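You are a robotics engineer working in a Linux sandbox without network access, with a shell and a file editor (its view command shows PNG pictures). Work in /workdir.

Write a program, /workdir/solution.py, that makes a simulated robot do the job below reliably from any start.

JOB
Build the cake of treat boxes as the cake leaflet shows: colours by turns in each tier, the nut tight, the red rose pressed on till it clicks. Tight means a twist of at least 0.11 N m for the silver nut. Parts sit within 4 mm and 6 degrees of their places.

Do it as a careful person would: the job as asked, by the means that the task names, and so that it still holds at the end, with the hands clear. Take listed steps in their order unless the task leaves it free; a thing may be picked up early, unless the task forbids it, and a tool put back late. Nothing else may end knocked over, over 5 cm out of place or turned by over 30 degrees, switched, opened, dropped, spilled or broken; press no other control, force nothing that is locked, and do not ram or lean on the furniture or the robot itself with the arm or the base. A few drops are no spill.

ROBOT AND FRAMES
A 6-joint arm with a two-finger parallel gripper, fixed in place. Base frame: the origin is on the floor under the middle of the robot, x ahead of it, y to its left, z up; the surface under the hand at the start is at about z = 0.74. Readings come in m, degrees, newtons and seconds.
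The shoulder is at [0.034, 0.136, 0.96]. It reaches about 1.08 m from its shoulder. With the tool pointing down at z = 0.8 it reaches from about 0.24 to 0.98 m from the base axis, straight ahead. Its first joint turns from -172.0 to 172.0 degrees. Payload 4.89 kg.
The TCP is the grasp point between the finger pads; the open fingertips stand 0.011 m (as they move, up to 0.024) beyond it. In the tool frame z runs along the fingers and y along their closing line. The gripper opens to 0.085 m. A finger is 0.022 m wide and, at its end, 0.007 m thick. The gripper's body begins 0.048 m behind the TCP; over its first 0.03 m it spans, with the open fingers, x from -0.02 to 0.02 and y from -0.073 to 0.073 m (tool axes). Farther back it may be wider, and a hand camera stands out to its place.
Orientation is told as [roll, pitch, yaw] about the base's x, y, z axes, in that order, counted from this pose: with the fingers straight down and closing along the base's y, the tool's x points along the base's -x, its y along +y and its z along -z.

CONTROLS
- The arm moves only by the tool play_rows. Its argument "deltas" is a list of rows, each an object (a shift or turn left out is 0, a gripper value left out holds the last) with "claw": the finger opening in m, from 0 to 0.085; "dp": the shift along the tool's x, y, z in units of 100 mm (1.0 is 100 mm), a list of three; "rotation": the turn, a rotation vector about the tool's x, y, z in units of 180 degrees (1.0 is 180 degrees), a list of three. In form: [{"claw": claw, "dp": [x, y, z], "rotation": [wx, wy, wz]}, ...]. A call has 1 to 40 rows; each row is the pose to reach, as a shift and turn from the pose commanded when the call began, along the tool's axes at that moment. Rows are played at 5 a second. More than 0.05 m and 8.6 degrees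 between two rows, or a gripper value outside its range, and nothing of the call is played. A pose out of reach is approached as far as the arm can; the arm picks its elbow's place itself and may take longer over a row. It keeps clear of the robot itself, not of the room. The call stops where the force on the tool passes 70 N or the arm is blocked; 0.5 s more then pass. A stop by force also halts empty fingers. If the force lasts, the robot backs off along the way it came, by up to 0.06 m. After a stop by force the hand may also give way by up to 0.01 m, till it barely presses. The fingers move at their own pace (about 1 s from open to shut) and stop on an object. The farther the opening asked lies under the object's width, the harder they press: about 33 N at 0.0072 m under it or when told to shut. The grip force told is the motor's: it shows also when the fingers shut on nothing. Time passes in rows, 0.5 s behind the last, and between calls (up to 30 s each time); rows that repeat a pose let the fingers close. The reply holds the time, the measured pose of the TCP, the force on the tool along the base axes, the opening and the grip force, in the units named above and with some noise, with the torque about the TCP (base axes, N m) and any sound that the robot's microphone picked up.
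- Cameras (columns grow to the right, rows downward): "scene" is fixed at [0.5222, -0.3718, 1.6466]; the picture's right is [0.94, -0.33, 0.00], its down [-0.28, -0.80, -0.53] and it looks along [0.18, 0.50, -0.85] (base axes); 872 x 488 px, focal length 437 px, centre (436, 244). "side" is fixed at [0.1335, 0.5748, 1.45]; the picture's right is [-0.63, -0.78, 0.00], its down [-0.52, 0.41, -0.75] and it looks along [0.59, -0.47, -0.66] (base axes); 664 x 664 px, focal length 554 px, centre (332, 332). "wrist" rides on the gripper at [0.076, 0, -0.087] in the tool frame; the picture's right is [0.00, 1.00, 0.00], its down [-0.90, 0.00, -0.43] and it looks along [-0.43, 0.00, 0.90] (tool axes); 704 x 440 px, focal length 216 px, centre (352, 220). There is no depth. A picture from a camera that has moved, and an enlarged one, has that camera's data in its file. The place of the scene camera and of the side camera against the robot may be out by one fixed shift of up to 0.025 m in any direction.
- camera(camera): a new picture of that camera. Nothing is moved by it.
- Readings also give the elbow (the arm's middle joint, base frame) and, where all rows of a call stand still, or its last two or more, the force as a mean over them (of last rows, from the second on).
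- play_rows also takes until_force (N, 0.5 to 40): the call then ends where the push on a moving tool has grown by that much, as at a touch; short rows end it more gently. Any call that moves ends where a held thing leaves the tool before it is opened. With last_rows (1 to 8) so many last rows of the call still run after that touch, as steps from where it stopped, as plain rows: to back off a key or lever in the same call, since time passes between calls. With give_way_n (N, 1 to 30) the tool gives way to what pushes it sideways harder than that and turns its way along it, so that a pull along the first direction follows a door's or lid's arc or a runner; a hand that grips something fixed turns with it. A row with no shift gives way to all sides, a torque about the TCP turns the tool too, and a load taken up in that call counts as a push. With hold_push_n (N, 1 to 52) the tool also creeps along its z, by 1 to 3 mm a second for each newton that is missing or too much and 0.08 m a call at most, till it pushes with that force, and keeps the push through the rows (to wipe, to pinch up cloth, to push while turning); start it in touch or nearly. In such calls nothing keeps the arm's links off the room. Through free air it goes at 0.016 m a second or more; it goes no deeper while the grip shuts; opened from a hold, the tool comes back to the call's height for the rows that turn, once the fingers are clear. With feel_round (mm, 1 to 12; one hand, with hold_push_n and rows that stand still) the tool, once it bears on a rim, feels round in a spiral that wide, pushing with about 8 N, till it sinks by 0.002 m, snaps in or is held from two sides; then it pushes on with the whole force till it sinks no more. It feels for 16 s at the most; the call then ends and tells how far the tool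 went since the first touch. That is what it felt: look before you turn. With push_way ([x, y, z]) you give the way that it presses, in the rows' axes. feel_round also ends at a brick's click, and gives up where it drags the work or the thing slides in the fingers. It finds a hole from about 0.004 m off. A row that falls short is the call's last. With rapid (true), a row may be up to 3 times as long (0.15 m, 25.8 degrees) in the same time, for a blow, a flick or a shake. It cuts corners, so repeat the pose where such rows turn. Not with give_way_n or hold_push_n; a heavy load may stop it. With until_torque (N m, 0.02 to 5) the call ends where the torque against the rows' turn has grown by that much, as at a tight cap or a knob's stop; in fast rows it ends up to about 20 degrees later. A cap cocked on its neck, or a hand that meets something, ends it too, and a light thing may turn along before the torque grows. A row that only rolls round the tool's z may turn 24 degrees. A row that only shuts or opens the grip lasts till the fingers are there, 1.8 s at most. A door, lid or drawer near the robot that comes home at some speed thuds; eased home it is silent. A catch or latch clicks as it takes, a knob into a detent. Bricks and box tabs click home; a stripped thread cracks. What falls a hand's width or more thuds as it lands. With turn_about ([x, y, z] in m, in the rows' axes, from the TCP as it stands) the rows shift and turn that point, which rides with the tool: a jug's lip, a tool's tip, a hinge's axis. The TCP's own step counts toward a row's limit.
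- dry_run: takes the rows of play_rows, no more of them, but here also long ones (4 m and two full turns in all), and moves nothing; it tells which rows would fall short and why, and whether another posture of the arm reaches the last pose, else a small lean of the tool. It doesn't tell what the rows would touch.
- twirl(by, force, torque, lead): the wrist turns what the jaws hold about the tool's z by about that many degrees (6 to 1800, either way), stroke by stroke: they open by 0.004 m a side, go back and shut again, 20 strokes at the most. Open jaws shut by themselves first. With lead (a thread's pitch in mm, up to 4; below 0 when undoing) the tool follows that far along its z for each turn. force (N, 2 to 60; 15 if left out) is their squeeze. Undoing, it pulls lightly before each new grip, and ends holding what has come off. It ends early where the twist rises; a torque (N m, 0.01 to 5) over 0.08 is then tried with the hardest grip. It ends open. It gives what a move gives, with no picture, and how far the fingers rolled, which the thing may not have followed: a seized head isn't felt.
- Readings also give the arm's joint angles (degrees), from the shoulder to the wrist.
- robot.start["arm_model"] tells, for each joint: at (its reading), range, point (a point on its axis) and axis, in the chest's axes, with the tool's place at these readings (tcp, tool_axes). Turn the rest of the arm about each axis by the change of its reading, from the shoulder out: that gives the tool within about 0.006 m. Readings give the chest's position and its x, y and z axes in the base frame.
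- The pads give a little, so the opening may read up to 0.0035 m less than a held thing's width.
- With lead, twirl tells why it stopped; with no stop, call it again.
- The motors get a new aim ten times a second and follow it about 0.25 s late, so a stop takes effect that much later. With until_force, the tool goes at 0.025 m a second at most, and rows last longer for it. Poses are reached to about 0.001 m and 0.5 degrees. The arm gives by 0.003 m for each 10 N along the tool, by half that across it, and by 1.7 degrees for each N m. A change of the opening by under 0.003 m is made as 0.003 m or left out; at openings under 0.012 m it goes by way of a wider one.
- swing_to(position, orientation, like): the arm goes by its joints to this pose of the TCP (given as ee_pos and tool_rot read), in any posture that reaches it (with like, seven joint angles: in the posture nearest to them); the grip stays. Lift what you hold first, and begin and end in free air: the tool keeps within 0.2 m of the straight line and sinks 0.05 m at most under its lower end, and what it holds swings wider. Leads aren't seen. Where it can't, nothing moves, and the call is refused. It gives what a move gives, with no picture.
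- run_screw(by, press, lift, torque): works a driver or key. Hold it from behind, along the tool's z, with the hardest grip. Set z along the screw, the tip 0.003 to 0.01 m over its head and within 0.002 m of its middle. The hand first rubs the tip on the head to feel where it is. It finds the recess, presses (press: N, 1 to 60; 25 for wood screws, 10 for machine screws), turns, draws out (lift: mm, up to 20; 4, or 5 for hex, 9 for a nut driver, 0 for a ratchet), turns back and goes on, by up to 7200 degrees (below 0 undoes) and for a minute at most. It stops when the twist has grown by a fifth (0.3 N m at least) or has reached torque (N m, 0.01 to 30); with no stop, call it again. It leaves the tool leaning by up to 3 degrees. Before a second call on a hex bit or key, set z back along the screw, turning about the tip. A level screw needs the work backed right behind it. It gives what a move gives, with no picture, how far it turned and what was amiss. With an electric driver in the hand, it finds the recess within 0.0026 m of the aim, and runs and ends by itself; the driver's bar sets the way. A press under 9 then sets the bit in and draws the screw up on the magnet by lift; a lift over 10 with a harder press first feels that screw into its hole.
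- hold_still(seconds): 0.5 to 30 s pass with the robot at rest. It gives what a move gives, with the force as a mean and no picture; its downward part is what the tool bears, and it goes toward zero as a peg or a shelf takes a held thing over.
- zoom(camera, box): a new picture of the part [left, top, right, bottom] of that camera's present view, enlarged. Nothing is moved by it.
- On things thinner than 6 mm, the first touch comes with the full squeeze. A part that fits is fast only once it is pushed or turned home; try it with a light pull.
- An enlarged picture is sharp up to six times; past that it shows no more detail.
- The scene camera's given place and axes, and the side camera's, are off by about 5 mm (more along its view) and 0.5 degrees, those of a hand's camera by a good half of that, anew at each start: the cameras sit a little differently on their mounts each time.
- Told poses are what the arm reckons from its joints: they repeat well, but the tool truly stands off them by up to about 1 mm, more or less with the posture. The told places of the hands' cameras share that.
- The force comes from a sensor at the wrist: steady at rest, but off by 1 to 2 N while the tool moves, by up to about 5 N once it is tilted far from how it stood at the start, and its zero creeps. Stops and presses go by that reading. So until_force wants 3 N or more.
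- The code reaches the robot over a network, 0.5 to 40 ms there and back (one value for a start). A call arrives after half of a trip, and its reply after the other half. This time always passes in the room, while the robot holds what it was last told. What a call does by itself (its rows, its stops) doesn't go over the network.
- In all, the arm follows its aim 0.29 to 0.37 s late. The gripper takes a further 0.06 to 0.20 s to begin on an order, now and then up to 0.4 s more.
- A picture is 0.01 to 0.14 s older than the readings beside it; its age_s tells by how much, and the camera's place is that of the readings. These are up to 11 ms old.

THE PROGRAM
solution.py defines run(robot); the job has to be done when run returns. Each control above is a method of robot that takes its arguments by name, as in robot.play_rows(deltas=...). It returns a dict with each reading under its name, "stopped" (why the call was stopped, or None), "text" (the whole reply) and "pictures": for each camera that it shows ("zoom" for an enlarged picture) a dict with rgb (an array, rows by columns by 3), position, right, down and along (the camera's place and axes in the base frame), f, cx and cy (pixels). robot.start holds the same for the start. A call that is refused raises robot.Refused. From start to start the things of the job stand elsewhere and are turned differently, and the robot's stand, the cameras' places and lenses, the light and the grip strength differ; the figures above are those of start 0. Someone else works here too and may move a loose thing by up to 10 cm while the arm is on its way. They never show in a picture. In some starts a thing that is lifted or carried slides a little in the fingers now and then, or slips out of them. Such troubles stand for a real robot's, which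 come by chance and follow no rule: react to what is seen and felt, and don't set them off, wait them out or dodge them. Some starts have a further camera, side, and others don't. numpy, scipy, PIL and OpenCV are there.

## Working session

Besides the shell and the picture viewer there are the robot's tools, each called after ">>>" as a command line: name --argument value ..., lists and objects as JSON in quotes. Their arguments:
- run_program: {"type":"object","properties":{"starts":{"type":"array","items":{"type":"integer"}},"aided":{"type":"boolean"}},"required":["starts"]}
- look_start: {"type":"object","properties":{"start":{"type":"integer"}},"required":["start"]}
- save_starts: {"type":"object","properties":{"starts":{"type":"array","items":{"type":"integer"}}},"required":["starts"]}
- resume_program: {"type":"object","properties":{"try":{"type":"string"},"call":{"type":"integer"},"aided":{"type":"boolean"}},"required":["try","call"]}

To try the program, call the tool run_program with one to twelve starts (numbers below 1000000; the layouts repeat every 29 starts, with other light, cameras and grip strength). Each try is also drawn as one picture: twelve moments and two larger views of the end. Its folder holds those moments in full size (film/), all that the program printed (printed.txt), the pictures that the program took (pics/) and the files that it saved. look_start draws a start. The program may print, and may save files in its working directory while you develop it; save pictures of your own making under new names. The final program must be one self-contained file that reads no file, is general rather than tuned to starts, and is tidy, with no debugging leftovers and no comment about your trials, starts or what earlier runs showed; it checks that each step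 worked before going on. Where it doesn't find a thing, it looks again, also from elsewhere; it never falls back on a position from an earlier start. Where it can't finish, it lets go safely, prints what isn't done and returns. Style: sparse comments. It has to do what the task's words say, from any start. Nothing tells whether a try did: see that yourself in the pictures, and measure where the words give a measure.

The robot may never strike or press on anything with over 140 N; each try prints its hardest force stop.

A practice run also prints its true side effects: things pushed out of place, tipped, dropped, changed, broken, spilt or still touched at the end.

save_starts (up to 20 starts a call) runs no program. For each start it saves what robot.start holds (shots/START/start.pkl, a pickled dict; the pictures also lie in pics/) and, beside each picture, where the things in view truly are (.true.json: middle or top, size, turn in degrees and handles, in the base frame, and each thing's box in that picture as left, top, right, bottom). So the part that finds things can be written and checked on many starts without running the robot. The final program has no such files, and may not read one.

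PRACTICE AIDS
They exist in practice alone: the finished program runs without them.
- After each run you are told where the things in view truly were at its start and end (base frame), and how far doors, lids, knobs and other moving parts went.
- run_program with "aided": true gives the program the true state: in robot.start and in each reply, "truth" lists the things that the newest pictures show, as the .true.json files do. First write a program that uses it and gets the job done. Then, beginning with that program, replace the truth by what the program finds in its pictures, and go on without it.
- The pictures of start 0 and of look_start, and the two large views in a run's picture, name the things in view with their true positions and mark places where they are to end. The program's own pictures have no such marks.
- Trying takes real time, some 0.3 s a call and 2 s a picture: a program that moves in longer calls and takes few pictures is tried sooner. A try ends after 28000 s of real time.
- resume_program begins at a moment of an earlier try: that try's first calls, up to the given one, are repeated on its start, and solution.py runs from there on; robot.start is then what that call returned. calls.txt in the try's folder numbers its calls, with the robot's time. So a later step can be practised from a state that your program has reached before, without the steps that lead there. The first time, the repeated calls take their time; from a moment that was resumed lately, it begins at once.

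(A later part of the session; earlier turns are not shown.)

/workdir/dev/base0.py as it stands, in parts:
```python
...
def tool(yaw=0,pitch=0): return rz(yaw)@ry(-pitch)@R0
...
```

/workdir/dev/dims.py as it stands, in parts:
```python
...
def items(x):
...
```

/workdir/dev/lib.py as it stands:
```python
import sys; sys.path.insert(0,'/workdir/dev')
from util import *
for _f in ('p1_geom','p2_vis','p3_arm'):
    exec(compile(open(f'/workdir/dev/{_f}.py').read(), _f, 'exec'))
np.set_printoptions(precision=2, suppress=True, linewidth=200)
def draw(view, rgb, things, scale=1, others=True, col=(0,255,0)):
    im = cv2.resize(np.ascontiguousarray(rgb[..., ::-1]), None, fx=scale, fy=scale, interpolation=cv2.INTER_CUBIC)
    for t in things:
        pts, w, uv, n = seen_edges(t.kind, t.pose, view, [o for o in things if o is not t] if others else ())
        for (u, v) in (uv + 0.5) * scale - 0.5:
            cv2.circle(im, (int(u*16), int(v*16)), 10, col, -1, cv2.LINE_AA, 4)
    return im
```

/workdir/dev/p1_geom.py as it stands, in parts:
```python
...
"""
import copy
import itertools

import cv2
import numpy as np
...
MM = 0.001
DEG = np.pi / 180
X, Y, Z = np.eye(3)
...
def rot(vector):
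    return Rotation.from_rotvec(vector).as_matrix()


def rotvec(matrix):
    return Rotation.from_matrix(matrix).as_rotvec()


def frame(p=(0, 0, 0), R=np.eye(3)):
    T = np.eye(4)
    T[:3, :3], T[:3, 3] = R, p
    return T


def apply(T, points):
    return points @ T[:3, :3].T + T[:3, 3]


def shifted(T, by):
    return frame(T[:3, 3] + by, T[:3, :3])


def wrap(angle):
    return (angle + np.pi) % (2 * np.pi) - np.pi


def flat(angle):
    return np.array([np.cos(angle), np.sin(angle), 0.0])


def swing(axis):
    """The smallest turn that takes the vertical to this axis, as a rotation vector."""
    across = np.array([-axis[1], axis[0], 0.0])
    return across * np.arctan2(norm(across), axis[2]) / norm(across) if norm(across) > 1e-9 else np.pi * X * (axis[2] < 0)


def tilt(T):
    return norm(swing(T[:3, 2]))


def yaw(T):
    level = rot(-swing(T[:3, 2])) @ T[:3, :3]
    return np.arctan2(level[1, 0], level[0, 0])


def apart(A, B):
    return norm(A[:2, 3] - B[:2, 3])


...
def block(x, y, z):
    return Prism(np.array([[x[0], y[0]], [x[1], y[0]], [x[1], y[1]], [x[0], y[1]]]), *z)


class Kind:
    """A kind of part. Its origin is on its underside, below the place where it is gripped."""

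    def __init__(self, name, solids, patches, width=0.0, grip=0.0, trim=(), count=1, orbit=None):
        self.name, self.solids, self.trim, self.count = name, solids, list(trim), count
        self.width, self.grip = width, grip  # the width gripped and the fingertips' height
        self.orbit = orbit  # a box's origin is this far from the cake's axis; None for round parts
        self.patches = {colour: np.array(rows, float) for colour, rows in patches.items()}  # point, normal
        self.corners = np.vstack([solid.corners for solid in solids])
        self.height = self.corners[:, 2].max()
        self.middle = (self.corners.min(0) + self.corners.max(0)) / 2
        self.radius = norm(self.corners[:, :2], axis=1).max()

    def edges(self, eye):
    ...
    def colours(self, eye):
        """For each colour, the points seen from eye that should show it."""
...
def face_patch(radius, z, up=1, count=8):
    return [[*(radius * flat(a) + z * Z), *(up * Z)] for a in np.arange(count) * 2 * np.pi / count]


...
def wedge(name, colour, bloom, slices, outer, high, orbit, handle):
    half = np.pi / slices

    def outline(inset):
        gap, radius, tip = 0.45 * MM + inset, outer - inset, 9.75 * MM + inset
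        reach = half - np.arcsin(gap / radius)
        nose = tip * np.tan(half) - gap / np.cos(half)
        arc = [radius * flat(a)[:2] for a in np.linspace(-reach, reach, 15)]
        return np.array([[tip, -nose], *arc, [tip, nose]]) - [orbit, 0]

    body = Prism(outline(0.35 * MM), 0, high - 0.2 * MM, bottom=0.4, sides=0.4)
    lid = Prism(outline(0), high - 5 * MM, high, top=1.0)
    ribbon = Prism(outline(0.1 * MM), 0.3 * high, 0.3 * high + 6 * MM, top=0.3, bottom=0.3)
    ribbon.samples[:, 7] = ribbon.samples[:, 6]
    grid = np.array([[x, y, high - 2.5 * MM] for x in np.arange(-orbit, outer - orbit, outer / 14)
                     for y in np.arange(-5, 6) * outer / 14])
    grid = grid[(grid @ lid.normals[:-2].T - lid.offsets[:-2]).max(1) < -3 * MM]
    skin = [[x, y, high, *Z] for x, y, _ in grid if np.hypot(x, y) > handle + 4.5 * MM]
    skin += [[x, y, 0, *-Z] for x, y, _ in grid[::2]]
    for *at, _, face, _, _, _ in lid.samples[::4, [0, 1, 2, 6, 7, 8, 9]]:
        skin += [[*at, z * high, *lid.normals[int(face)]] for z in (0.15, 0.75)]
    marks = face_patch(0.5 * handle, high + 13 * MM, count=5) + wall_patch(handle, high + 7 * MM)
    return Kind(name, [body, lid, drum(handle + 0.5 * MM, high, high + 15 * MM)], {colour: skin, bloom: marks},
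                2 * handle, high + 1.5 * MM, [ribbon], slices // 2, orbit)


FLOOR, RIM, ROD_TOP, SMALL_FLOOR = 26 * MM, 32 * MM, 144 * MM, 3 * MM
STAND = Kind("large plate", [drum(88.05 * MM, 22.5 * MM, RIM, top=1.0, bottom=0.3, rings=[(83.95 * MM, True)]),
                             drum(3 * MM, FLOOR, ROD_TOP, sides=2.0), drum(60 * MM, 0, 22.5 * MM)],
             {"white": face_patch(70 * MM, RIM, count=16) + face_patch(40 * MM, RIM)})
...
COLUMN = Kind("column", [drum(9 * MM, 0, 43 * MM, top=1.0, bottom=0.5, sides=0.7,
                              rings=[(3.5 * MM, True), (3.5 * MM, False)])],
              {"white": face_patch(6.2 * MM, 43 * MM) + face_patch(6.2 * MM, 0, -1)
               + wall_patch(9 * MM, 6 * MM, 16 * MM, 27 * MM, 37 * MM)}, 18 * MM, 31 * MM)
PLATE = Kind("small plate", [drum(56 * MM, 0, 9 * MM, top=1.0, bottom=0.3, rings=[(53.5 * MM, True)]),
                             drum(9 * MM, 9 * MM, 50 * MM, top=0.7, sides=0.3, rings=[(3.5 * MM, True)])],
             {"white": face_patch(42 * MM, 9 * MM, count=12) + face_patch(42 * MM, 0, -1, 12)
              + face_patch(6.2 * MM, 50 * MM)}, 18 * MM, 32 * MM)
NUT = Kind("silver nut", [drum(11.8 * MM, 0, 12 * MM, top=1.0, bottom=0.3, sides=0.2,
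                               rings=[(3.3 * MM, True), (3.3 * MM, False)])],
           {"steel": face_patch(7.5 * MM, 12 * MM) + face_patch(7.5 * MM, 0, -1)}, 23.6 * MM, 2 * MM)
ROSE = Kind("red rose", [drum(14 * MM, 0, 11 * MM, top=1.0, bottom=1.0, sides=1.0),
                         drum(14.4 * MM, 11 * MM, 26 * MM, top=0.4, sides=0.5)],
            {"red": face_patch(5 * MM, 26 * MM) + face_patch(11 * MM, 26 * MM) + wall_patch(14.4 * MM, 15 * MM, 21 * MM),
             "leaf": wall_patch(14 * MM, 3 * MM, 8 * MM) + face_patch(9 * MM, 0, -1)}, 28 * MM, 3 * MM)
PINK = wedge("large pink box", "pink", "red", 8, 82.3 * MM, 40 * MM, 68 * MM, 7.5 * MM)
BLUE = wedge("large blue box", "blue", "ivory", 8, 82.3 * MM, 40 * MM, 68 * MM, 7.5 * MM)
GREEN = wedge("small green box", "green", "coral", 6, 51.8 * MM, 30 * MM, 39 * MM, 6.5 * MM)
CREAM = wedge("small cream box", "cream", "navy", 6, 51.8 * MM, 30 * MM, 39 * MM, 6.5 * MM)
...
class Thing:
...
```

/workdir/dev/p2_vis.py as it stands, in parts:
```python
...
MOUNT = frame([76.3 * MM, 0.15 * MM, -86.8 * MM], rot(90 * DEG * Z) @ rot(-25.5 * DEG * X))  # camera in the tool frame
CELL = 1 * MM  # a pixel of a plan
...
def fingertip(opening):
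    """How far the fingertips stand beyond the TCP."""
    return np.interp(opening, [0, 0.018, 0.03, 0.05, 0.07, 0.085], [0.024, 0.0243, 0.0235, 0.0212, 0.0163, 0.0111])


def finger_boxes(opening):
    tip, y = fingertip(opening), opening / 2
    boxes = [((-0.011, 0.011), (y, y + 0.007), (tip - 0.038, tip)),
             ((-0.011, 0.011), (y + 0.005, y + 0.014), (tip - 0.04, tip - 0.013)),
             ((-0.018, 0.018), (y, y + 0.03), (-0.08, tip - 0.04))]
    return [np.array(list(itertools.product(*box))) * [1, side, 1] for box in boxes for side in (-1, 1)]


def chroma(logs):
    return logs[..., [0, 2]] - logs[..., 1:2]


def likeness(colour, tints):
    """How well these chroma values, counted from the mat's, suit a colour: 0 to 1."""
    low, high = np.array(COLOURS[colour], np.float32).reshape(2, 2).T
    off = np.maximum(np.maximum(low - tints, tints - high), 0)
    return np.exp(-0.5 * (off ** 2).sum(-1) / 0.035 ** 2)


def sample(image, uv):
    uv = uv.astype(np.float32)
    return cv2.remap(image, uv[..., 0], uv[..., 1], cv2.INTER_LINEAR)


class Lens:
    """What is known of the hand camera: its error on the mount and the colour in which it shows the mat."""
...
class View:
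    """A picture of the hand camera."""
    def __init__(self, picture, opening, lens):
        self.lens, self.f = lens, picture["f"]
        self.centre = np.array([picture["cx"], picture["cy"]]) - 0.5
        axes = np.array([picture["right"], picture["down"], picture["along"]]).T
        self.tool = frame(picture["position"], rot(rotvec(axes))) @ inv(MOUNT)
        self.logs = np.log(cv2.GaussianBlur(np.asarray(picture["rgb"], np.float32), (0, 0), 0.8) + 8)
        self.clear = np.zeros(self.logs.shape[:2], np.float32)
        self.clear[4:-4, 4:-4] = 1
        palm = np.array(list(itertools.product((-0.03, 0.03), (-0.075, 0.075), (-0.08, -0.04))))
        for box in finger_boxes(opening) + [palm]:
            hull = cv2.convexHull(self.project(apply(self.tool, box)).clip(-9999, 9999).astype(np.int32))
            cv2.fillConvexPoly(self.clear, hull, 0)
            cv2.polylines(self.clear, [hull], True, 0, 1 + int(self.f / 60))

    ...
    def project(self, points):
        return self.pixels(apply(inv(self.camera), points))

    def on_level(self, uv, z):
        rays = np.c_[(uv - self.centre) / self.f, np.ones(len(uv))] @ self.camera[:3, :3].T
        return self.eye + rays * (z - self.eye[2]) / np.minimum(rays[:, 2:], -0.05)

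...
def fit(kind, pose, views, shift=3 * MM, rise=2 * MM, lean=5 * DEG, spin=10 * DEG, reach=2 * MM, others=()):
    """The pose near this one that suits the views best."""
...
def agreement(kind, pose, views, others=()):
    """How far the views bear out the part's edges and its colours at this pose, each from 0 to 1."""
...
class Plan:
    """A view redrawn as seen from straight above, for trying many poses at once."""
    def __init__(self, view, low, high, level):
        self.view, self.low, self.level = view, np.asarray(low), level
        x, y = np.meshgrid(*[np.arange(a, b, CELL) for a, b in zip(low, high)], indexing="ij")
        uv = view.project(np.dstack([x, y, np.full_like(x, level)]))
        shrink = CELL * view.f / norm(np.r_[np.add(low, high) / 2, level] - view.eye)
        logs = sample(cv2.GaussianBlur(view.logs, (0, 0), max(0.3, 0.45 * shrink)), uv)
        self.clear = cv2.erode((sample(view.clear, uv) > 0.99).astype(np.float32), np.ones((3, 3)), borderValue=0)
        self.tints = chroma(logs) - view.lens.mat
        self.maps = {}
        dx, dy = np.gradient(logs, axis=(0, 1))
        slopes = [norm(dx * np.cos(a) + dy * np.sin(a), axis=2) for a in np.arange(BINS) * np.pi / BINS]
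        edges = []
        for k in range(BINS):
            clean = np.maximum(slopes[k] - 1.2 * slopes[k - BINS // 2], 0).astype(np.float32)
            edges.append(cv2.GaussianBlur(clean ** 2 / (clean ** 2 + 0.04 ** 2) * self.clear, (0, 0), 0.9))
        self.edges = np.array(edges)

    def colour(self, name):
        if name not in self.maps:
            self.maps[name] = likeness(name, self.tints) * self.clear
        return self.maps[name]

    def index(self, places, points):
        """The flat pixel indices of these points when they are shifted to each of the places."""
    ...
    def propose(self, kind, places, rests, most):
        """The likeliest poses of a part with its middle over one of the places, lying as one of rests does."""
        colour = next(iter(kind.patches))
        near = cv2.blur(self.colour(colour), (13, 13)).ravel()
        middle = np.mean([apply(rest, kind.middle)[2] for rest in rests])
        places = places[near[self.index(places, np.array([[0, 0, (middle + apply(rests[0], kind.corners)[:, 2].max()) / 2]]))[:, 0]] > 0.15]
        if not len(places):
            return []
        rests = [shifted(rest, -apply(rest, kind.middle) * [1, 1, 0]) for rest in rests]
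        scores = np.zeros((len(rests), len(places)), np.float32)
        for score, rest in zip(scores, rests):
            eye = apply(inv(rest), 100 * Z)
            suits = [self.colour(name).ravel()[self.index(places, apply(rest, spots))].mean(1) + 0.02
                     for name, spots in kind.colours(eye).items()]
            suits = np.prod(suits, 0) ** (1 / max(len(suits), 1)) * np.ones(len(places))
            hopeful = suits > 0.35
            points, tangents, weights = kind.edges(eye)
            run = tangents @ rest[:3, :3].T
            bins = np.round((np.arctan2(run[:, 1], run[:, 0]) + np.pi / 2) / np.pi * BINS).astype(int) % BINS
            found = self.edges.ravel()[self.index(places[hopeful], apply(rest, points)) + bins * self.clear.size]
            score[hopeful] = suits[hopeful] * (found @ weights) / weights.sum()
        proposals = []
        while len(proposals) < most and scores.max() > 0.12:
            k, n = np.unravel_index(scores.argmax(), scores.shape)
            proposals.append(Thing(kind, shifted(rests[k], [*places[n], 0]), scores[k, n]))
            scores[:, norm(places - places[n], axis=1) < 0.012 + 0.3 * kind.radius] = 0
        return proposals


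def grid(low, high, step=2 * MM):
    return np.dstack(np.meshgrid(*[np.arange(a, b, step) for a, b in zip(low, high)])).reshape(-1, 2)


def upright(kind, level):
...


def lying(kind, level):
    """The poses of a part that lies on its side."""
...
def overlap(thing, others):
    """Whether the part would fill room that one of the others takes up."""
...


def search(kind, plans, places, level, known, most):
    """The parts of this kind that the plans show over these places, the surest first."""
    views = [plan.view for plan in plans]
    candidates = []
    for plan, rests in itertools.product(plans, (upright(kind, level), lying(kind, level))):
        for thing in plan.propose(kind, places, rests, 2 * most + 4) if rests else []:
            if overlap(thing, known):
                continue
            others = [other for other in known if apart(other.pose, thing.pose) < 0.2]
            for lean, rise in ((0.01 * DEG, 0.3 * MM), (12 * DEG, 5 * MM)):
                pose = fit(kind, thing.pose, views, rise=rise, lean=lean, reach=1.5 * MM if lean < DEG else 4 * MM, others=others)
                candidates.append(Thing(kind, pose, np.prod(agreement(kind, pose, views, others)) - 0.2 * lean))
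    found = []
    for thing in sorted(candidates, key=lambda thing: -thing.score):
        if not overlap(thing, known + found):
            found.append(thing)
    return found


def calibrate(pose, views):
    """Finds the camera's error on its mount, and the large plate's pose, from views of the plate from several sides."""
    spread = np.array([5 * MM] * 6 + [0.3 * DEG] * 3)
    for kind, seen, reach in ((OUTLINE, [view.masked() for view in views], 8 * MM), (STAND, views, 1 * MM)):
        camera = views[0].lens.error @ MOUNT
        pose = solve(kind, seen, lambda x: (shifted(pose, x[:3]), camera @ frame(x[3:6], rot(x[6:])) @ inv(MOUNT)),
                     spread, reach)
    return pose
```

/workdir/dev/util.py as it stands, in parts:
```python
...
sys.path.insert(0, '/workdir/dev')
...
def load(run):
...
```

View /workdir/pics/m.png

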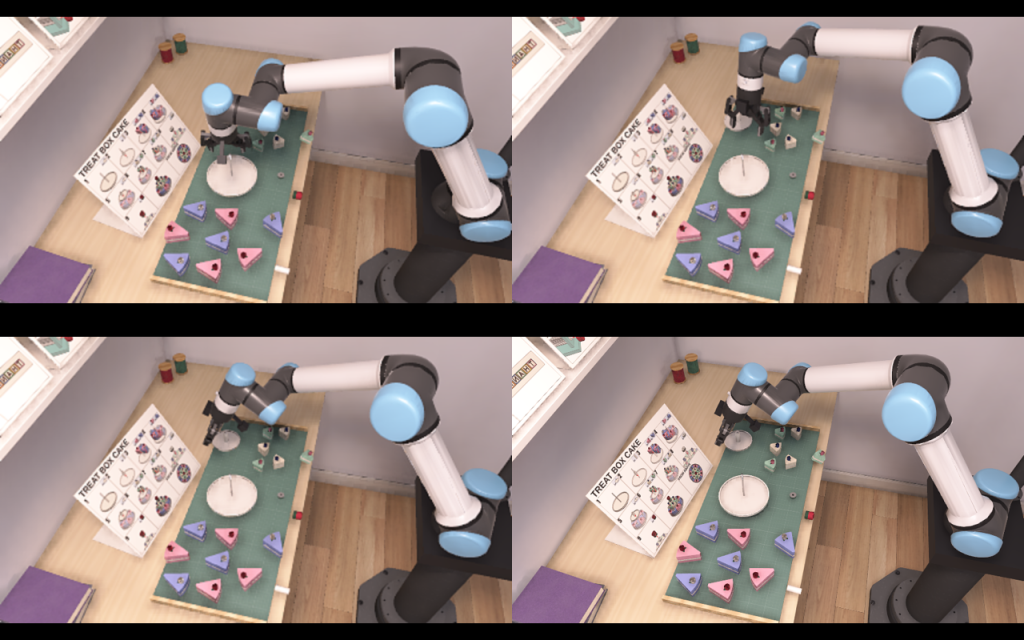

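```bash
cd /workdir && python3 - <<'EOF'
p=open('dev/p1_geom.py').read()
p=p.replace('import copy\nimport itertools\n','import copy\nimport functools\nimport itertools\n')
p=p.replace('''    def __init__(self, name, solids, patches, width=0.0, grip=0.0, trim=(), count=1, orbit=None):
        self.name, self.solids, self.trim, self.count = name, solids, list(trim), count
        self.width, self.grip = width, grip  # the width gripped and the fingertips' height
''','''    def __init__(self, name, solids, patches, width=0.0, grip=0.0, ledge=0.0, trim=(), count=1, orbit=None):
        self.name, self.solids, self.trim, self.count = name, solids, list(trim), count
        self.width, self.grip = width, grip  # the width gripped and the fingertips' height
        self.ledge = ledge  # the fingers stay above this height
''')
p=p.replace("2 * handle, high + 1.5 * MM, [ribbon], slices // 2, orbit)","2 * handle, high + 2 * MM, high, [ribbon], slices // 2, orbit)")
p=p.replace("        self.radius = norm(self.corners[:, :2], axis=1).max()\n","        self.radius = norm(self.corners - self.middle, axis=1).max()\n")
p=p.replace("}, 18 * MM, 31 * MM)","}, 18 * MM, 27 * MM)").replace("+ face_patch(6.2 * MM, 50 * MM)}, 18 * MM, 32 * MM)","+ face_patch(6.2 * MM, 50 * MM)}, 18 * MM, 30 * MM, 9 * MM)")
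open('dev/p1_geom.py','w').write(p)

p=open('dev/p2_vis.py').read()
a=p.index('def finger_boxes'); b=p.index('def chroma')
p=p[:a]+'''def hand_boxes(opening):
    """The fingers and the palm as ranges of x, y and z in the tool frame."""
    tip, y = fingertip(opening), opening / 2
    finger = [((-0.011, 0.011), (y, y + 0.007), (tip - 0.038, tip)),
              ((-0.011, 0.011), (y + 0.005, y + 0.014), (tip - 0.04, tip - 0.013)),
              ((-0.018, 0.018), (y, y + 0.03), (-0.08, tip - 0.04))]
    palm = ((-0.02, 0.02), (-0.07, 0.07), (-0.08, -0.045))
    return finger + [(x, (-far, -near), z) for x, (near, far), z in finger] + [palm]


@functools.cache
def hand_points(millimetres):
    """Points on the surface of the hand and its camera at this opening."""
    body, camera = ((-0.04, 0.04), (-0.04, 0.04), (-0.29, -0.078)), ((0.04, 0.095), (-0.025, 0.025), (-0.125, -0.072))
    points = []
    for box in np.array(hand_boxes(millimetres * MM) + [body, camera]):
        step = 4 * MM if box[2, 1] > 0 else 10 * MM
        cloud = np.array(list(itertools.product(*[np.linspace(a, b, 2 + int((b - a) / step)) for a, b in box])))
        points.append(cloud[((cloud == box[:, 0]) | (cloud == box[:, 1])).any(1)])
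    return np.vstack(points)


'''+p[b:]
a=p.index('        palm = np.array(list(itertools'); b=p.index('            cv2.fillConvexPoly')
p=p[:a]+'''        for box in hand_boxes(opening):
            corners = apply(self.tool, np.array(list(itertools.product(*box))))
            hull = cv2.convexHull(self.project(corners).clip(-9999, 9999).astype(np.int32))
'''+p[b:]
a=p.index('        colour = next(iter(kind.patches))'); b=p.index('        if not len(places):')
p=p[:a]+'''        level = (apply(rests[0], kind.middle)[2] + apply(rests[0], kind.corners)[:, 2].max()) / 2
        for name, size in zip(kind.colours(apply(inv(rests[0]), 100 * Z)), (1, int(2 * kind.radius / CELL))):
            near = cv2.dilate(cv2.blur(self.colour(name), (7, 7)), np.ones((size + 12, size + 12)))
            places = places[near.ravel()[self.index(places, level * Z[None])[:, 0]] > 0.3]
'''+p[b:]
p=p.replace('''        self.maps = {}
''','''        bright = cv2.GaussianBlur(logs[..., 1], (0, 0), 1.5)
        paler = np.clip((bright - cv2.morphologyEx(bright, cv2.MORPH_OPEN, np.ones((55, 55)))) / 0.12 - 1, 0, 1)
        self.maps = {"green": likeness("green", self.tints) * paler * self.clear}
''')
open('dev/p2_vis.py','w').write(p)
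EOF
cat > dev/p3_arm.py <<'EOF'


# ---------------------------------------------------------------- moving

DOWN = np.diag([-1.0, 1.0, -1.0])


def hand(heading=0.0, lean=0.0):
    """The tool's axes with the camera looking toward heading and the fingers leaning that way."""
    return rot(heading * Z) @ rot(-lean * Y) @ DOWN


def heading_of(T):
    return yaw(frame(R=T[:3, :3] @ DOWN))


class Trouble(Exception):
    """A step did not go as planned."""


class Arm:
    def __init__(self, robot):
        self.robot, self.lens = robot, Lens()
        self.biases = [np.zeros(6)]  # the hand camera's account of the tool's pose less the readings'
        self.read(robot.start)
        model = robot.start["arm_model"]
        joints = np.array(model["point"]) + robot.start["chest position"]
        across = np.array(model["axis"][1])
        links = np.diff(joints[[1, 3, 4]], axis=0)
        self.base = np.r_[joints[0, :2], joints[1, 2]]
        self.span = norm(links - np.outer(links @ across, across), axis=1).sum()
        self.offset = (joints[5] - self.base) @ across
        self.wrist = norm(joints[5] - joints[4] - ((joints[5] - joints[4]) @ across) * across)
        self.length = (self.pose[:3, 3] - joints[5]) @ self.pose[:3, 2]

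    def read(self, reply):
        self.told = frame(reply["ee_pos"], Rotation.from_euler("xyz", reply["tool_rot"], degrees=True).as_matrix() @ DOWN)
        bias = np.median(self.biases[-15:], 0)
        self.pose = frame(self.told[:3, 3] + bias[:3], rot(bias[3:]) @ self.told[:3, :3])
        self.opening = reply["width"]
        self.force = np.array(reply["contact_force"])
        self.text = reply.get("text", "")
        return reply.get("stopped")

    def bearing(self, T):
        """The first joint's angle at this pose of the tool."""
        to = T[:3, 3] - self.length * T[:3, 2] - self.base
        return np.arctan2(to[1], to[0]) - np.arcsin(np.clip(self.offset / max(norm(to[:2]), 1e-6), -1, 1))

    def reaches(self, T, spare=0.012):
        """Whether the arm gets there elbow up, within the wrist's range and with the wrist well above the table."""
        across = flat(self.bearing(T) + np.pi / 2)
        axis = np.cross(across, T[:3, 2])
        if norm(axis) < 0.35:
            return False
        axis /= norm(axis)
        joint = T[:3, 3] - self.length * T[:3, 2] + self.wrist * axis
        to = joint - self.base
        roll = np.arccos(np.clip(axis @ T[:3, 0], -1, 1))
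        return 0.22 < norm(to - (to @ across) * across) < self.span - spare and roll < 165 * DEG and joint[2] > 0.87

    def angles(self, T):
        """The tool's lean as a rotation vector, and its heading within the wrist's range."""
        bearing = self.bearing(T)
        return swing(-T[:3, 2]), bearing + wrap(heading_of(T) - bearing)

    def path(self, goals, step):
        poses = [self.pose]
        for goal in goals:
            start = poses[-1]
            (lean0, heading0), (lean1, heading1) = self.angles(start), self.angles(goal)
            tipping, turning = norm(lean1 - lean0), abs(heading1 - heading0)
            turn = np.hypot(tipping, turning) + 0.5 * min(tipping, turning)
            count = int(np.ceil(max(norm(goal[:3, 3] - start[:3, 3]) / step, turn / (7.5 * DEG), 1)))
            for t in np.arange(1, count + 1) / count:
                R = rot(lean0 + t * (lean1 - lean0)) @ hand(heading0 + t * (heading1 - heading0))
                poses.append(frame(start[:3, 3] + t * (goal[:3, 3] - start[:3, 3]), R))
        return poses[1:]

    def play(self, poses, claw=None, **options):
        """Plays the poses in as many calls as they need; tells why the arm stopped, if it did."""
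        while poses:
            rows = []
            for relative in inv(self.pose) @ np.array(poses[:40]):
                turn = rotvec(relative[:3, :3]) / np.pi
                if norm(turn) > 0.94:
                    break
                rows.append({"dp": (relative[:3, 3] * 10).tolist(), "rotation": turn.tolist()})
            if claw is not None:
                rows[0]["claw"] = float(claw)
            stopped = self.read(self.robot.play_rows(deltas=rows, **options))
            if stopped:
                return stopped
            poses, claw = poses[len(rows):], None

    def go(self, *goals, claw=None, step=0.04):
        """Moves through free air by way of the goals."""
        stopped = self.play(self.path(goals + goals[-1:], step), claw)
        if stopped:
            raise Trouble(f"the arm was stopped: {stopped}")

    def feel(self, *goals, step=4 * MM, force=4):
        """Moves slowly by way of the goals; tells whether it got there without touching anything."""
        return not self.play(self.path(goals, step), until_force=force)

    def grip(self, opening):
        self.read(self.robot.play_rows(deltas=[{"claw": float(opening)}]))

    def look(self, point=None, size=None):
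        """A picture of the hand camera; with a point, enlarged to show so much height around it."""
        if point is None:
            picture = self.robot.camera(camera="wrist")["pictures"]["wrist"]
        else:
            whole = self.robot.start["pictures"]["wrist"]
            extent = np.array(whole["rgb"].shape[1::-1], float)
            at = apply(inv(self.pose @ self.lens.error @ MOUNT), np.asarray(point))
            half = extent / 2 * np.clip(size / max(at[2], 0.02) * whole["f"] / extent[1], 1 / 6, 1)
            centre = np.clip(at[:2] / max(at[2], 0.02) * whole["f"] + extent / 2, half, extent - half)
            box = [int(v) for v in np.r_[centre - half, centre + half]]
            picture = self.robot.zoom(camera="wrist", box=box)["pictures"]["zoom"]
        view = View(picture, self.opening, self.lens)
        self.biases.append(np.r_[view.tool[:3, 3] - self.told[:3, 3], rotvec(view.tool[:3, :3] @ self.told[:3, :3].T)])
        self.pose = view.tool
        return view

    def vantage(self, point, distance, heading=0.0, lean=0.0, ahead=0.0):
        """A pose whose camera sees the point from this distance, that angle ahead of the tool's axis."""
        outward = flat(self.bearing(frame(point, DOWN)) + np.pi / 2)
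        for extra, turn in itertools.product(np.arange(0, 50, 5) * DEG, (0, 25 * DEG, -25 * DEG)):
            R = rot(-extra * outward) @ hand(heading + turn, lean)
            T = frame(point - R @ (MOUNT[:3, 3] + distance * np.array([-np.sin(ahead), 0, np.cos(ahead)])), R)
            if self.reaches(T, 0.02):
                return T
        raise Trouble("a place to look from is out of reach")
EOF
python3 - <<'EOF'
exec(open('/workdir/dev/lib.py').read())
import types
log=load('005_start13')
a=Arm(types.SimpleNamespace(start=log[0][2])); print(a.span,a.offset,a.wrist,a.length, len(hand_points(25)))
print(log[0][2].keys()); print(log[1][2]['text'])
EOF
```

```text
0.8170717917363467 0.13401681999999998 3.3591641814090736e-05 0.24209999999999998 2434
dict_keys(['stopped', 'text', 'clock', 'ee_pos', 'tool_rot', 'contact_force', 'moment', 'width', 'gripper_force', 'joint angles', 'elbow', 'chest position', 'chest axes', 'pictures', 'arm_model'])
clock: 3.2
ee_pos: [0.6995, 0.0501, 1.1196]
tool_rot: [-0.1, 0.1, 0.1]
contact_force: [-0.2, -0.6, -1.0]
moment: [0.09, -0.06, 0.0]
width: 0.0852
gripper_force: 0.1
joint angles: [-7.5, 18.6, 0.0, 71.5, 90.0, 90.1, -7.6]
elbow: [0.196, -0.011, 1.363]
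joints allow a turn about the tool's z of: [180.0, -160.0]
chest position: [-0.0, -0.0, 0.9601]
chest axes: [[1.0, 0.0001, 0.0], [-0.0001, 1.0, 0.0], [0.0, 0.0, 1.0]]
```

```bash
cd /workdir && python3 - <<'EOF'
p=open('dev/p3_arm.py').read()
p=p.replace("norm(joints[5] - joints[4] - ((joints[5] - joints[4]) @ across) * across)","norm(np.cross(joints[6] - joints[5], self.pose[:3, 2]))")
open('dev/p3_arm.py','w').write(p)
EOF
cat > dev/p4_bench.py <<'EOF'


# ---------------------------------------------------------------- the bench

MAT_HEIGHT, MAT_THICKNESS = 0.75, 10 * MM
PARTS = (PLATE, PINK, BLUE, CREAM, GREEN, ROSE, COLUMN, NUT)


def mat_colour(view):
    """The chroma of the largest greenish area in a view."""
    tints = cv2.GaussianBlur(chroma(view.logs), (0, 0), 1)
    greenish = (view.clear > 0) & (view.logs[..., 1] > 4) & (tints[..., 0] < -0.05)
    count, labels, stats, _ = cv2.connectedComponentsWithStats(cv2.erode(greenish.astype(np.uint8), np.ones((3, 3))))
    return np.median(tints[labels == 1 + stats[1:, cv2.CC_STAT_AREA].argmax()], 0) if count > 1 else view.lens.mat


def mat_corners(views, stand):
    x, y = [stand[k, 3] + np.arange(-reach, reach, 2 * MM) for k, reach in enumerate((0.35, 0.55))]
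    points = np.dstack([*np.meshgrid(x, y, indexing="ij"), np.full((len(x), len(y)), stand[2, 3])])
    mat = np.zeros(points.shape[:2], bool)
    for view in views:
        uv = view.project(points)
        mat |= (likeness("mat", chroma(sample(view.logs, uv)) - view.lens.mat) > 0.5) & (sample(view.clear, uv) > 0.99)
    x, y = x[mat.sum(1) > 0.4 * mat.sum(1).max()], y[mat.sum(0) > 0.4 * mat.sum(0).max()]
    return np.array([x[0], y[0]]) - MM, np.array([x[-1], y[-1]]) + MM


class Bench:
    """What stands where: the mat, the cake so far and the loose parts."""

    def __init__(self, stand, low, high):
        self.stand, self.low, self.high, self.level = Thing(STAND, stand), low, high, stand[2, 3]
        self.built, self.loose = [], []
        batten = Kind("batten", [block((low[0], high[0]), (-0.01, 0.01), (-0.01, 0.015))], {})
        leaflet = Kind("leaflet", [block((0, 0.2), (-0.22, 0.22), (-0.1, 0))], {})
        self.fixed = [Thing(batten, frame([0, y, self.level])) for y in (low[1] - 0.01, high[1] + 0.01)]
        self.fixed.append(Thing(leaflet, frame([high[0], stand[1, 3], self.level - 0.015], rot(-50 * DEG * Y))))

    def things(self, but=None):
        return [thing for thing in [self.stand, *self.built, *self.loose] if thing is not but]

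    def around(self, pose, but=None):
        return [thing for thing in self.things(but) if apart(thing.pose, pose) < 0.12 + thing.kind.radius]

    def on_mat(self, points):
        return ((points[..., :2] > self.low) & (points[..., :2] < self.high)).all(-1)

    def clearance(self, points, but=None, enough=0.012):
        """How far these points stay from everything; below zero where they come too near the ground."""
        if (points[:, 2] - self.level + MAT_THICKNESS * ~self.on_mat(points)).min() < 0.8 * MM:
            return -1.0
        gap = enough
        for thing in self.things(but) + self.fixed:
            near = points[norm(points - thing.middle, axis=1) < thing.kind.radius + gap]
            if len(near):
                gap = min(gap, thing.distance(near).min())
        return gap

    def on_cake(self, height, angle=0.0, radius=0.0):
        return frame(self.stand.pose[:3, 3] + radius * flat(angle) + height * Z, rot(angle * Z))

    def move_cake(self, stand):
        by = (stand - self.stand.pose)[:3, 3]
        for thing in [self.stand, *self.built]:
            thing.pose = shifted(thing.pose, by)

    def take_stock(self, views):
        """Lists the loose parts that the views show."""
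        low, high = self.low - [0.11, 0.04], self.high + [0.04, 0.04]
        plans = []
        for view in views:
            middle = view.on_level(np.array(view.clear.shape[::-1])[None] / 2, self.level)[0, :2]
            plans.append(Plan(view, np.maximum(low, middle - 0.22), np.minimum(high, middle + 0.22), self.level + 0.03))
        self.loose = []
        for kind in PARTS:
            missing = kind.count - sum(thing.kind is kind for thing in self.built)
            if missing:
                found = search(kind, plans, grid(low, high), self.level, self.things(), missing)
                self.loose += [thing for thing in found[:missing] if thing.score > 0.2]
EOF
cat > dev/p5_build.py <<'EOF'


# ---------------------------------------------------------------- building

ROOM = 6 * MM  # between each finger and a part that it is to grip
SQUEEZE = 7.5 * MM
OUTSET = 1 * MM  # boxes are set this far out from a tight fit


def grasp(kind, turn, lean, past=0.0):
    """The tool's pose in the frame of the part that it holds."""
    height = max(kind.grip, kind.ledge + 2 * MM + 11 * MM * abs(np.sin(lean)))
    return frame(height * Z + past * np.sin(lean) * flat(turn), hand(turn, lean)) @ frame(-fingertip(kind.width) * Z)


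def is_upright(thing):
    return tilt(thing.pose) < 3 * DEG


class Baker:
    def __init__(self, robot):
        self.robot, self.arm = robot, Arm(robot)
        self.bench = None
        self.held = None  # its pose is in the tool frame

    # Finding things

    def find_stand(self):
        for x, y in ((0.68, 0.05), (0.58, 0.05), (0.7, 0.3), (0.7, -0.2)):
            self.arm.go(frame([x, y, 1.12], hand()), claw=0.085)
            view = self.arm.look()
            view.lens.mat = mat_colour(view)
            low, high = np.array([0.3, -0.5]), np.array([1.05, 0.6])
            plan = Plan(view, low, high, MAT_HEIGHT + RIM)
            for found in plan.propose(STAND, grid(low, high, 3 * MM), upright(STAND, MAT_HEIGHT), 1):
                if found.score > 0.35:
                    return found.pose
        raise Trouble("the large plate is not to be seen")

    def overview(self, stand, nudge=(0, 0)):
        views = []
        for dx, dy in ((-0.13, 0), (-0.13, 0.26), (0.06, 0.26), (0.06, 0), (0.06, -0.26), (-0.13, -0.26)):
            point = stand[:3, 3] + [dx + nudge[0], dy + nudge[1], 0.01]
            self.move(self.arm.vantage(point, 0.36, ahead=8 * DEG), claw=0.085)
            views.append(self.arm.look(point, 0.37))
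        return views

    def survey(self):
        stand = self.find_stand()
        views = self.overview(stand)
        point, close = stand[:3, 3] + 0.04 * Z, []
        for heading in (-80 * DEG, 80 * DEG):
            self.move(self.arm.vantage(point, 0.28, heading, 15 * DEG, 15 * DEG))
            close.append(self.arm.look(point, 0.22))
        stand = calibrate(stand, views + close)
        if agreement(STAND, stand, close)[0] < 0.6:
            raise Trouble("the large plate could not be measured")
        self.bench = Bench(stand, *mat_corners(views, stand))
        self.bench.take_stock(views)
        note("survey", stand[:3, 3] / MM, self.bench.low, self.bench.high, agreement(STAND, stand, close))
        for t in self.bench.loose: note("  ", t)

    def spot(self, thing, views, reach):
        """Measures a loose part afresh, within reach of where it was."""
        kind, middle = thing.kind, thing.middle
        margin = reach + kind.radius + 0.03
        plan = Plan(views[-1], middle[:2] - margin, middle[:2] + margin, self.bench.level + 0.7 * kind.height)
        known = self.bench.things(thing)
        found = search(kind, [plan], grid(middle[:2] - reach, middle[:2] + reach), self.bench.level, known, 1, views, [thing.pose])
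        note("spot", found[:2])
        if found and found[0].score > (0.25 if kind is ROSE else 0.5):
            thing.pose, thing.score = found[0].pose, found[0].score
            return True
        return False

    def locate(self, thing, heading):
        """Looks at a loose part from near by, and around it if it has gone; gives the view that shows it."""
        for distance, reach in ((0.2, 0.03), (0.3, 0.12), (0.2, 0.03)):
            self.move(self.arm.vantage(thing.middle, distance, heading, ahead=8 * DEG), claw=thing.kind.width + 2 * ROOM)
            view = self.arm.look(thing.middle, 2 * (reach + thing.kind.radius) + 0.02)
            if self.spot(thing, [view], reach) and reach < 0.1:
                return view
        self.bench.loose.remove(thing)
        raise Trouble(f"the {thing.kind.name} is not where it was")

    # Moving about

    def outline(self, opening=None):
        """Points on the hand and on what it holds, in the tool frame."""
        points = hand_points(round((opening or self.arm.opening) / MM))
        if self.held:
            points = np.vstack([points, apply(self.held.pose, self.held.kind.surface)])
        return points

    def move(self, goal, claw=None):
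        """Goes to a pose above the loose parts, round or over the cake."""
        arm, bench = self.arm, self.bench
        if not bench:
            return arm.go(goal, claw=claw)
        points = self.outline(max(arm.opening, claw or 0))

        def raised(T, height):
            return shifted(T, max(bench.level + height - apply(T, points)[:, 2].min(), 0) * Z)

        def detour(a, b):
            centre = bench.stand.pose[:3, 3] * [1, 1, 0]
            ends = [np.arctan2(*(T[:3, 3] - centre)[1::-1]) for T in (a, b)]
            poses = arm.path([a, b], 0.02)[len(arm.path([a], 0.02)):]
            for way in (wrap(ends[1] - ends[0]), wrap(ends[1] - ends[0]) - np.sign(wrap(ends[1] - ends[0])) * 2 * np.pi):
                radii = [max(0.1, norm(T[:2, 3] - centre[:2])) for T in poses]
                yield [frame(centre + r * flat(ends[0] + way * t) + T[2, 3] * Z, T[:3, :3])
                       for T, r, t in zip(poses, radii, np.linspace(0, 1, len(poses) + 2)[1:])]

        for height in np.arange(0.07, 0.19, 0.015):
            a, b = raised(arm.pose, height), raised(goal, height)
            for via in ([], *detour(a, b)):
                level = arm.path([a, *via, b], 0.015)[len(arm.path([a], 0.015)) - 1:]
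                if all(arm.reaches(T, 0.004) and bench.clearance(apply(T, points), enough=0.008) > 0.006 for T in level):
                    if claw is not None and norm((a - arm.pose)[:3, 3]) > 0.002 and claw > arm.opening:
                        arm.go(a)
                    return arm.go(a, *[a] * (norm((a - arm.pose)[:3, 3]) > 0.02), *via[1::2], b, goal, claw=claw)
        raise Trouble("there is no clear way for the arm")

    # Picking up

    def room_for(self, T, opening, but=None):
        """The hand's clearance at this pose and on its way straight up from it."""
        if not (self.arm.reaches(T) and self.arm.reaches(shifted(T, 0.075 * Z))):
            return -1.0
        points = apply(T, hand_points(round(opening / MM)))
        return min(self.bench.clearance(points + rise * Z, but) for rise in (0, 0.02, 0.05))

    def choose_grasp(self, thing, goal):
        """A grasp that takes the part to its goal; failing that, one that takes it to a better place."""
        kind, opening = thing.kind, thing.kind.width + 2 * ROOM
        if kind.orbit:
            direct = [(a + b, 0, abs(b) / 10) for a in (0, 180) for b in (0, 20, -20, 40, -40)]
        else:
            direct = [(a, -25 * (kind is COLUMN), 0) for a in range(0, 360, 15)]
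        others = [(a, lean, abs(lean) / 5) for a in range(0, 360, 15) for lean in (0, 15, 25, 35, 45, 60, -25)]
        for choices in (direct, others):
            best, lowest = None, np.inf
            for (turn, lean, cost), past in itertools.product(choices, (6 * MM, 0)):
                G = grasp(kind, turn * DEG, lean * DEG, past)
                T = thing.pose @ G
                cost += abs(wrap(heading_of(T) - self.arm.bearing(T))) + (past == 0) + 8 * (1 + T[2, 2])
                if cost >= lowest or T[2, 2] > -0.6:
                    continue
                room = self.room_for(T, opening, thing)
                if choices is direct and kind.orbit:
                    room = min(room, self.room_for(shifted(goal, 6 * MM * goal[:3, 0]) @ G, opening, thing))
                cost += (0.012 - room) / MM
                if room > 2 * MM and cost < lowest:
                    best, lowest = G, cost
            if best is not None:
                return best, choices is direct
        raise Trouble(f"the {kind.name} cannot be reached")

    def pick(self, thing, goal):
        """Picks the part up; tells whether it is held as its goal needs."""
        arm, kind = self.arm, thing.kind
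        G, _ = self.choose_grasp(thing, goal)
        views = [self.locate(thing, heading_of(thing.pose @ G))]
        G, direct = self.choose_grasp(thing, goal)
        before = thing.pose
        self.move(thing.pose @ G @ frame(-(kind.height - kind.grip + 0.012) * Z))
        views.append(arm.look(thing.middle, 2 * kind.radius + 0.02))
        if not self.spot(thing, views, 0.004) or norm(thing.middle - apply(before, kind.middle)) > 0.005:
            raise Trouble(f"the {kind.name} has moved")
        if not kind.orbit:
            thing.pose = frame(thing.pose[:3, 3], rot(np.cross(before[:3, 2], thing.pose[:3, 2])) @ before[:3, :3])
        T = thing.pose @ G
        if not arm.feel(T @ frame(-(kind.height - kind.grip + 0.004) * Z), T, T):
            raise Trouble(f"the fingers met something at the {kind.name}")
        note("at grasp", (inv(T) @ arm.pose)[:3, 3] / MM, rotvec((inv(T) @ arm.pose)[:3, :3]) / DEG, arm.force)
        arm.grip(kind.width - SQUEEZE)
        note("gripped", arm.opening, arm.force)
        if not -4.5 * MM < arm.opening - kind.width < 2 * MM:
            raise Trouble(f"the {kind.name} is not between the fingers")
        self.bench.loose.remove(thing)
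        pose = inv(arm.pose) @ thing.pose
        self.held = Thing(kind, shifted(pose, -apply(pose, kind.grip * Z)[1] * Y))
        arm.go(shifted(arm.pose, 0.02 * Z), step=0.01)
        self.inspect()
        return direct

    def inspect(self, size=0.0):
        """Measures how the part sits in the fingers."""
        arm, kind = self.arm, self.held.kind
        view = arm.look(apply(arm.pose, self.held.middle), max(size, 2 * kind.radius + 0.01))
        pose = fit(kind, view.tool @ self.held.pose, [view], shift=1 * MM, rise=0.5 * MM, lean=1 * DEG, spin=5 * DEG, reach=1.5 * MM)
        change = inv(self.held.pose) @ inv(view.tool) @ pose
        note("inspect", kind.name, change[:3, 3] / MM, rotvec(change[:3, :3]) / DEG, np.array(agreement(kind, pose, [view])))
        snap(view, [Thing(kind, pose)])
        self.held.pose = inv(view.tool) @ pose
        return view

    def fetch(self, kind, goal):
        loose = [thing for thing in self.bench.loose if thing.kind is kind]
        if not loose:
            raise Trouble(f"no {kind.name} is to be seen")
        thing = min(loose, key=lambda thing: apart(thing.pose, self.bench.stand.pose) + tilt(thing.pose) - 0.2 * thing.score)
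        self.pick(thing, goal)

    # Setting down

    def carrying(self, pose, heading=None):
        """The tool's pose that brings the held part to this pose, or with this heading to its place."""
        T = pose @ inv(self.held.pose)
        if heading is not None:
            T = frame(pose[:3, 3], rot((heading - heading_of(T)) * Z) @ pose[:3, :3]) @ inv(self.held.pose)
        return T

    def let_go(self):
        """Opens the fingers and draws them clear; gives the part where it was left."""
        arm, kind = self.arm, self.held.kind
        thing = Thing(kind, arm.pose @ self.held.pose)
        arm.grip(kind.width + 2 * ROOM)
        self.held = None
        arm.go(arm.pose @ frame(-(kind.height - kind.grip + 0.012) * Z), step=0.015)
        return thing

    def check_stand(self, view):
        bench = self.bench
        others = bench.built + ([Thing(self.held.kind, view.tool @ self.held.pose)] if self.held else [])
        pose = fit(STAND, bench.stand.pose, [view], shift=1 * MM, rise=0.001 * MM, lean=1e-6, reach=1 * MM, others=others)
        note("stand", (pose - bench.stand.pose)[:2, 3] / MM, np.array(agreement(STAND, pose, [view], others)))
        snap(view, [Thing(STAND, pose)] + others)

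    def set_box(self, kind, angle, floor):
        arm, bench = self.arm, self.bench

        def place(rise=0.0, out=0.0):
            return bench.on_cake(floor + rise, angle, kind.orbit + OUTSET + out)

        self.fetch(kind, place())
        self.move(self.carrying(place(kind.height + 0.012, 4 * MM)))
        self.check_stand(self.inspect(0.16))
        arm.go(self.carrying(place(kind.ledge + 4 * MM, 4 * MM)), step=0.015)
        if not arm.feel(self.carrying(place(9 * MM, 4 * MM)), *[self.carrying(place(9 * MM))] * 2):
            raise Trouble(f"the {kind.name} met something on its way down")
        e = inv(place(9 * MM)) @ arm.pose @ self.held.pose
        note("above", e[:3, 3] / MM, rotvec(e[:3, :3]) / DEG, arm.force)
        touched = not arm.feel(self.carrying(place(-0.3 * MM)), step=1.5 * MM)
        e = inv(place()) @ arm.pose @ self.held.pose
        note("down", touched, e[:3, 3] / MM, rotvec(e[:3, :3]) / DEG, arm.force)
        thing = self.let_go()
        view = arm.look(thing.middle, 2 * kind.radius + 0.02)
        others = bench.around(thing.pose)
        thing.pose = fit(kind, place(), [view], rise=0.3 * MM, lean=0.3 * DEG, reach=1.5 * MM, others=others[1:])
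        e = inv(place()) @ thing.pose
        note("placed", e[:3, 3] / MM, rotvec(e[:3, :3]) / DEG, np.array(agreement(kind, thing.pose, [view], others[1:])))
        snap(view, [thing] + others[1:])
        bench.built.append(thing)

    def thread(self, kind, seat):
        arm, bench = self.arm, self.bench
        self.fetch(kind, None)
        heading = arm.bearing(bench.stand.pose @ frame(R=DOWN)) + 90 * DEG * (kind is COLUMN)

        def at(height):
            return self.carrying(bench.on_cake(height), heading)

        self.move(at(ROD_TOP + 0.012))
        self.check_stand(self.inspect(0.2))
        arm.go(at(ROD_TOP + 3 * MM), step=0.01)
        e = inv(bench.on_cake(ROD_TOP + 3 * MM)) @ arm.pose @ self.held.pose
        note("over rod", e[:3, 3] / MM, swing(e[:3, 2]) / DEG, arm.force)
        free = arm.feel(at(ROD_TOP - 4 * MM), step=1 * MM)
        note("entered", free, (arm.pose @ self.held.pose)[2, 3], arm.force)
        if kind in (COLUMN, PLATE):
            free = arm.feel(at(seat + 3 * MM), force=8)
            note("slid", free, (arm.pose @ self.held.pose)[2, 3], arm.force)
            free = arm.feel(at(seat - 1.5 * MM), step=1 * MM)
            note("seated", free, (arm.pose @ self.held.pose)[2, 3], arm.force)
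            thing = self.let_go()
            thing.pose = bench.on_cake(seat)
            bench.built.append(thing)

    def build(self):
        self.survey()
        self.thread(COLUMN, FLOOR)
        for k in range(8):
            self.set_box((PINK, BLUE)[k % 2], (45 + 45 * k) * DEG, FLOOR)
        self.thread(PLATE, FLOOR + COLUMN.height)
        for k in range(6):
            self.set_box((GREEN, CREAM)[k % 2], (30 + 60 * k) * DEG, FLOOR + COLUMN.height + SMALL_FLOOR)
        self.thread(NUT, 0)
        for k in range(2):
            r = self.robot.twirl(by=720, force=15, lead=1.0)
            note(r["text"])


def run(robot):
    Baker(robot).build()
EOF
python3 - <<'EOF'
p=open('/workdir/dev/p1_geom.py').read()
p=p.replace('''        self.height = self.corners''','''        self.surface = np.vstack([self.corners] + [solid.samples[:, :3] for solid in solids])[::2]
        self.height = self.corners''')
open('/workdir/dev/p1_geom.py','w').write(p)
p=open('/workdir/dev/p2_vis.py').read()
a=p.index('def search('); b=p.index('def calibrate(')
p=p[:a]+'''def search(kind, plans, places, level, known, most, views=None, guesses=()):
    """The parts of this kind that the plans show over these places, the surest first."""
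    views = views or [plan.view for plan in plans]
    guesses = list(guesses)
    for plan, rests in itertools.product(plans, (upright(kind, level), lying(kind, level))):
        guesses += [thing.pose for thing in plan.propose(kind, places, rests, most + 2)] if rests else []
    candidates = []
    for guess in guesses:
        if overlap(Thing(kind, guess), known):
            continue
        others = [other for other in known if apart(other.pose, guess) < 0.2]
        for lean, rise, reach in ((0.01 * DEG, 0.3 * MM, 1.5 * MM), (12 * DEG, 5 * MM, 4 * MM)):
            pose = fit(kind, guess, views, rise=rise, lean=lean, reach=reach, others=others)
            candidates.append(Thing(kind, pose, np.prod(agreement(kind, pose, views, others)) - 0.2 * lean))
    found = []
    for thing in sorted(candidates, key=lambda thing: -thing.score):
        if not overlap(thing, known + found):
            found.append(thing)
    return found


'''+p[b:]
open('/workdir/dev/p2_vis.py','w').write(p)
EOF
cat > dev/hook.py <<'EOF'


import pickle as _pickle, time as _time, traceback as _tb
np.set_printoptions(precision=2, suppress=True, linewidth=200)
Thing.__repr__ = lambda t: "<%s %s yaw %.0f tilt %.0f s %.2f>" % (t.kind.name, (t.pose[:3, 3] / MM).round(1), yaw(t.pose) / DEG, tilt(t.pose) / DEG, t.score)
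_snaps = []
_spy = None
def note(*a):
    print("[%d %.0fs]" % (len(_spy._log) - 1, _spy._clock), *a)
def snap(view, things):
    _snaps.append((_spy._last_pic, view.lens.error.copy(), [(t.kind.name, t.pose.copy()) for t in things]))
class _Spy:
    def __init__(s, robot):
        s._r = robot; s.start = robot.start; s.Refused = robot.Refused; s._log = [("start", {}, s._pack(robot.start))]; s._clock = 0; s._last_pic = 0
    def _pack(s, r):
        r = dict(r)
        if "pictures" in r:
            r["pictures"] = {k: {a: (cv2.imencode(".png", b)[1] if a == "rgb" else b) for a, b in v.items()} for k, v in r["pictures"].items() if k in ("wrist", "zoom")}
        return r
    def __getattr__(s, name):
        fn = getattr(s._r, name)
        def call(**kw):
            r = fn(**kw); s._log.append((name, kw, s._pack(r))); s._clock = r.get("clock", s._clock)
            if r.get("pictures"): s._last_pic = len(s._log) - 1
            if r.get("stopped"): note("STOPPED", name, r["stopped"])
            for line in r.get("text", "").split("\n"):
                if "sound" in line or "heard" in line: note("SOUND", line)
            return r
        return call
_run = run
def run(robot):
    global _spy
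    import sys; sys.stdout = open("out.txt", "w", buffering=1)
    _spy = _Spy(robot); t = _time.process_time()
    try:
        _run(_spy)
    except BaseException:
        print(_tb.format_exc())
    finally:
        note("end, cpu %.0f" % (_time.process_time() - t))
        _pickle.dump(_spy._log, open("log.pkl", "wb")); _pickle.dump(_snaps, open("snaps.pkl", "wb"))
EOF
cat > dev/mk.sh <<'EOF'
cd /workdir && cat dev/p1_geom.py dev/p2_vis.py dev/p3_arm.py dev/p4_bench.py dev/p5_build.py $1 dev/hook.py > solution.py && python3 -c "import solution"
EOF
sed -i "s/for _f in ('p1_geom','p2_vis','p3_arm'):/for _f in ('p1_geom','p2_vis','p3_arm','p4_bench','p5_build'):/" dev/lib.py
sh dev/mk.sh
```

```text
(no output)
```

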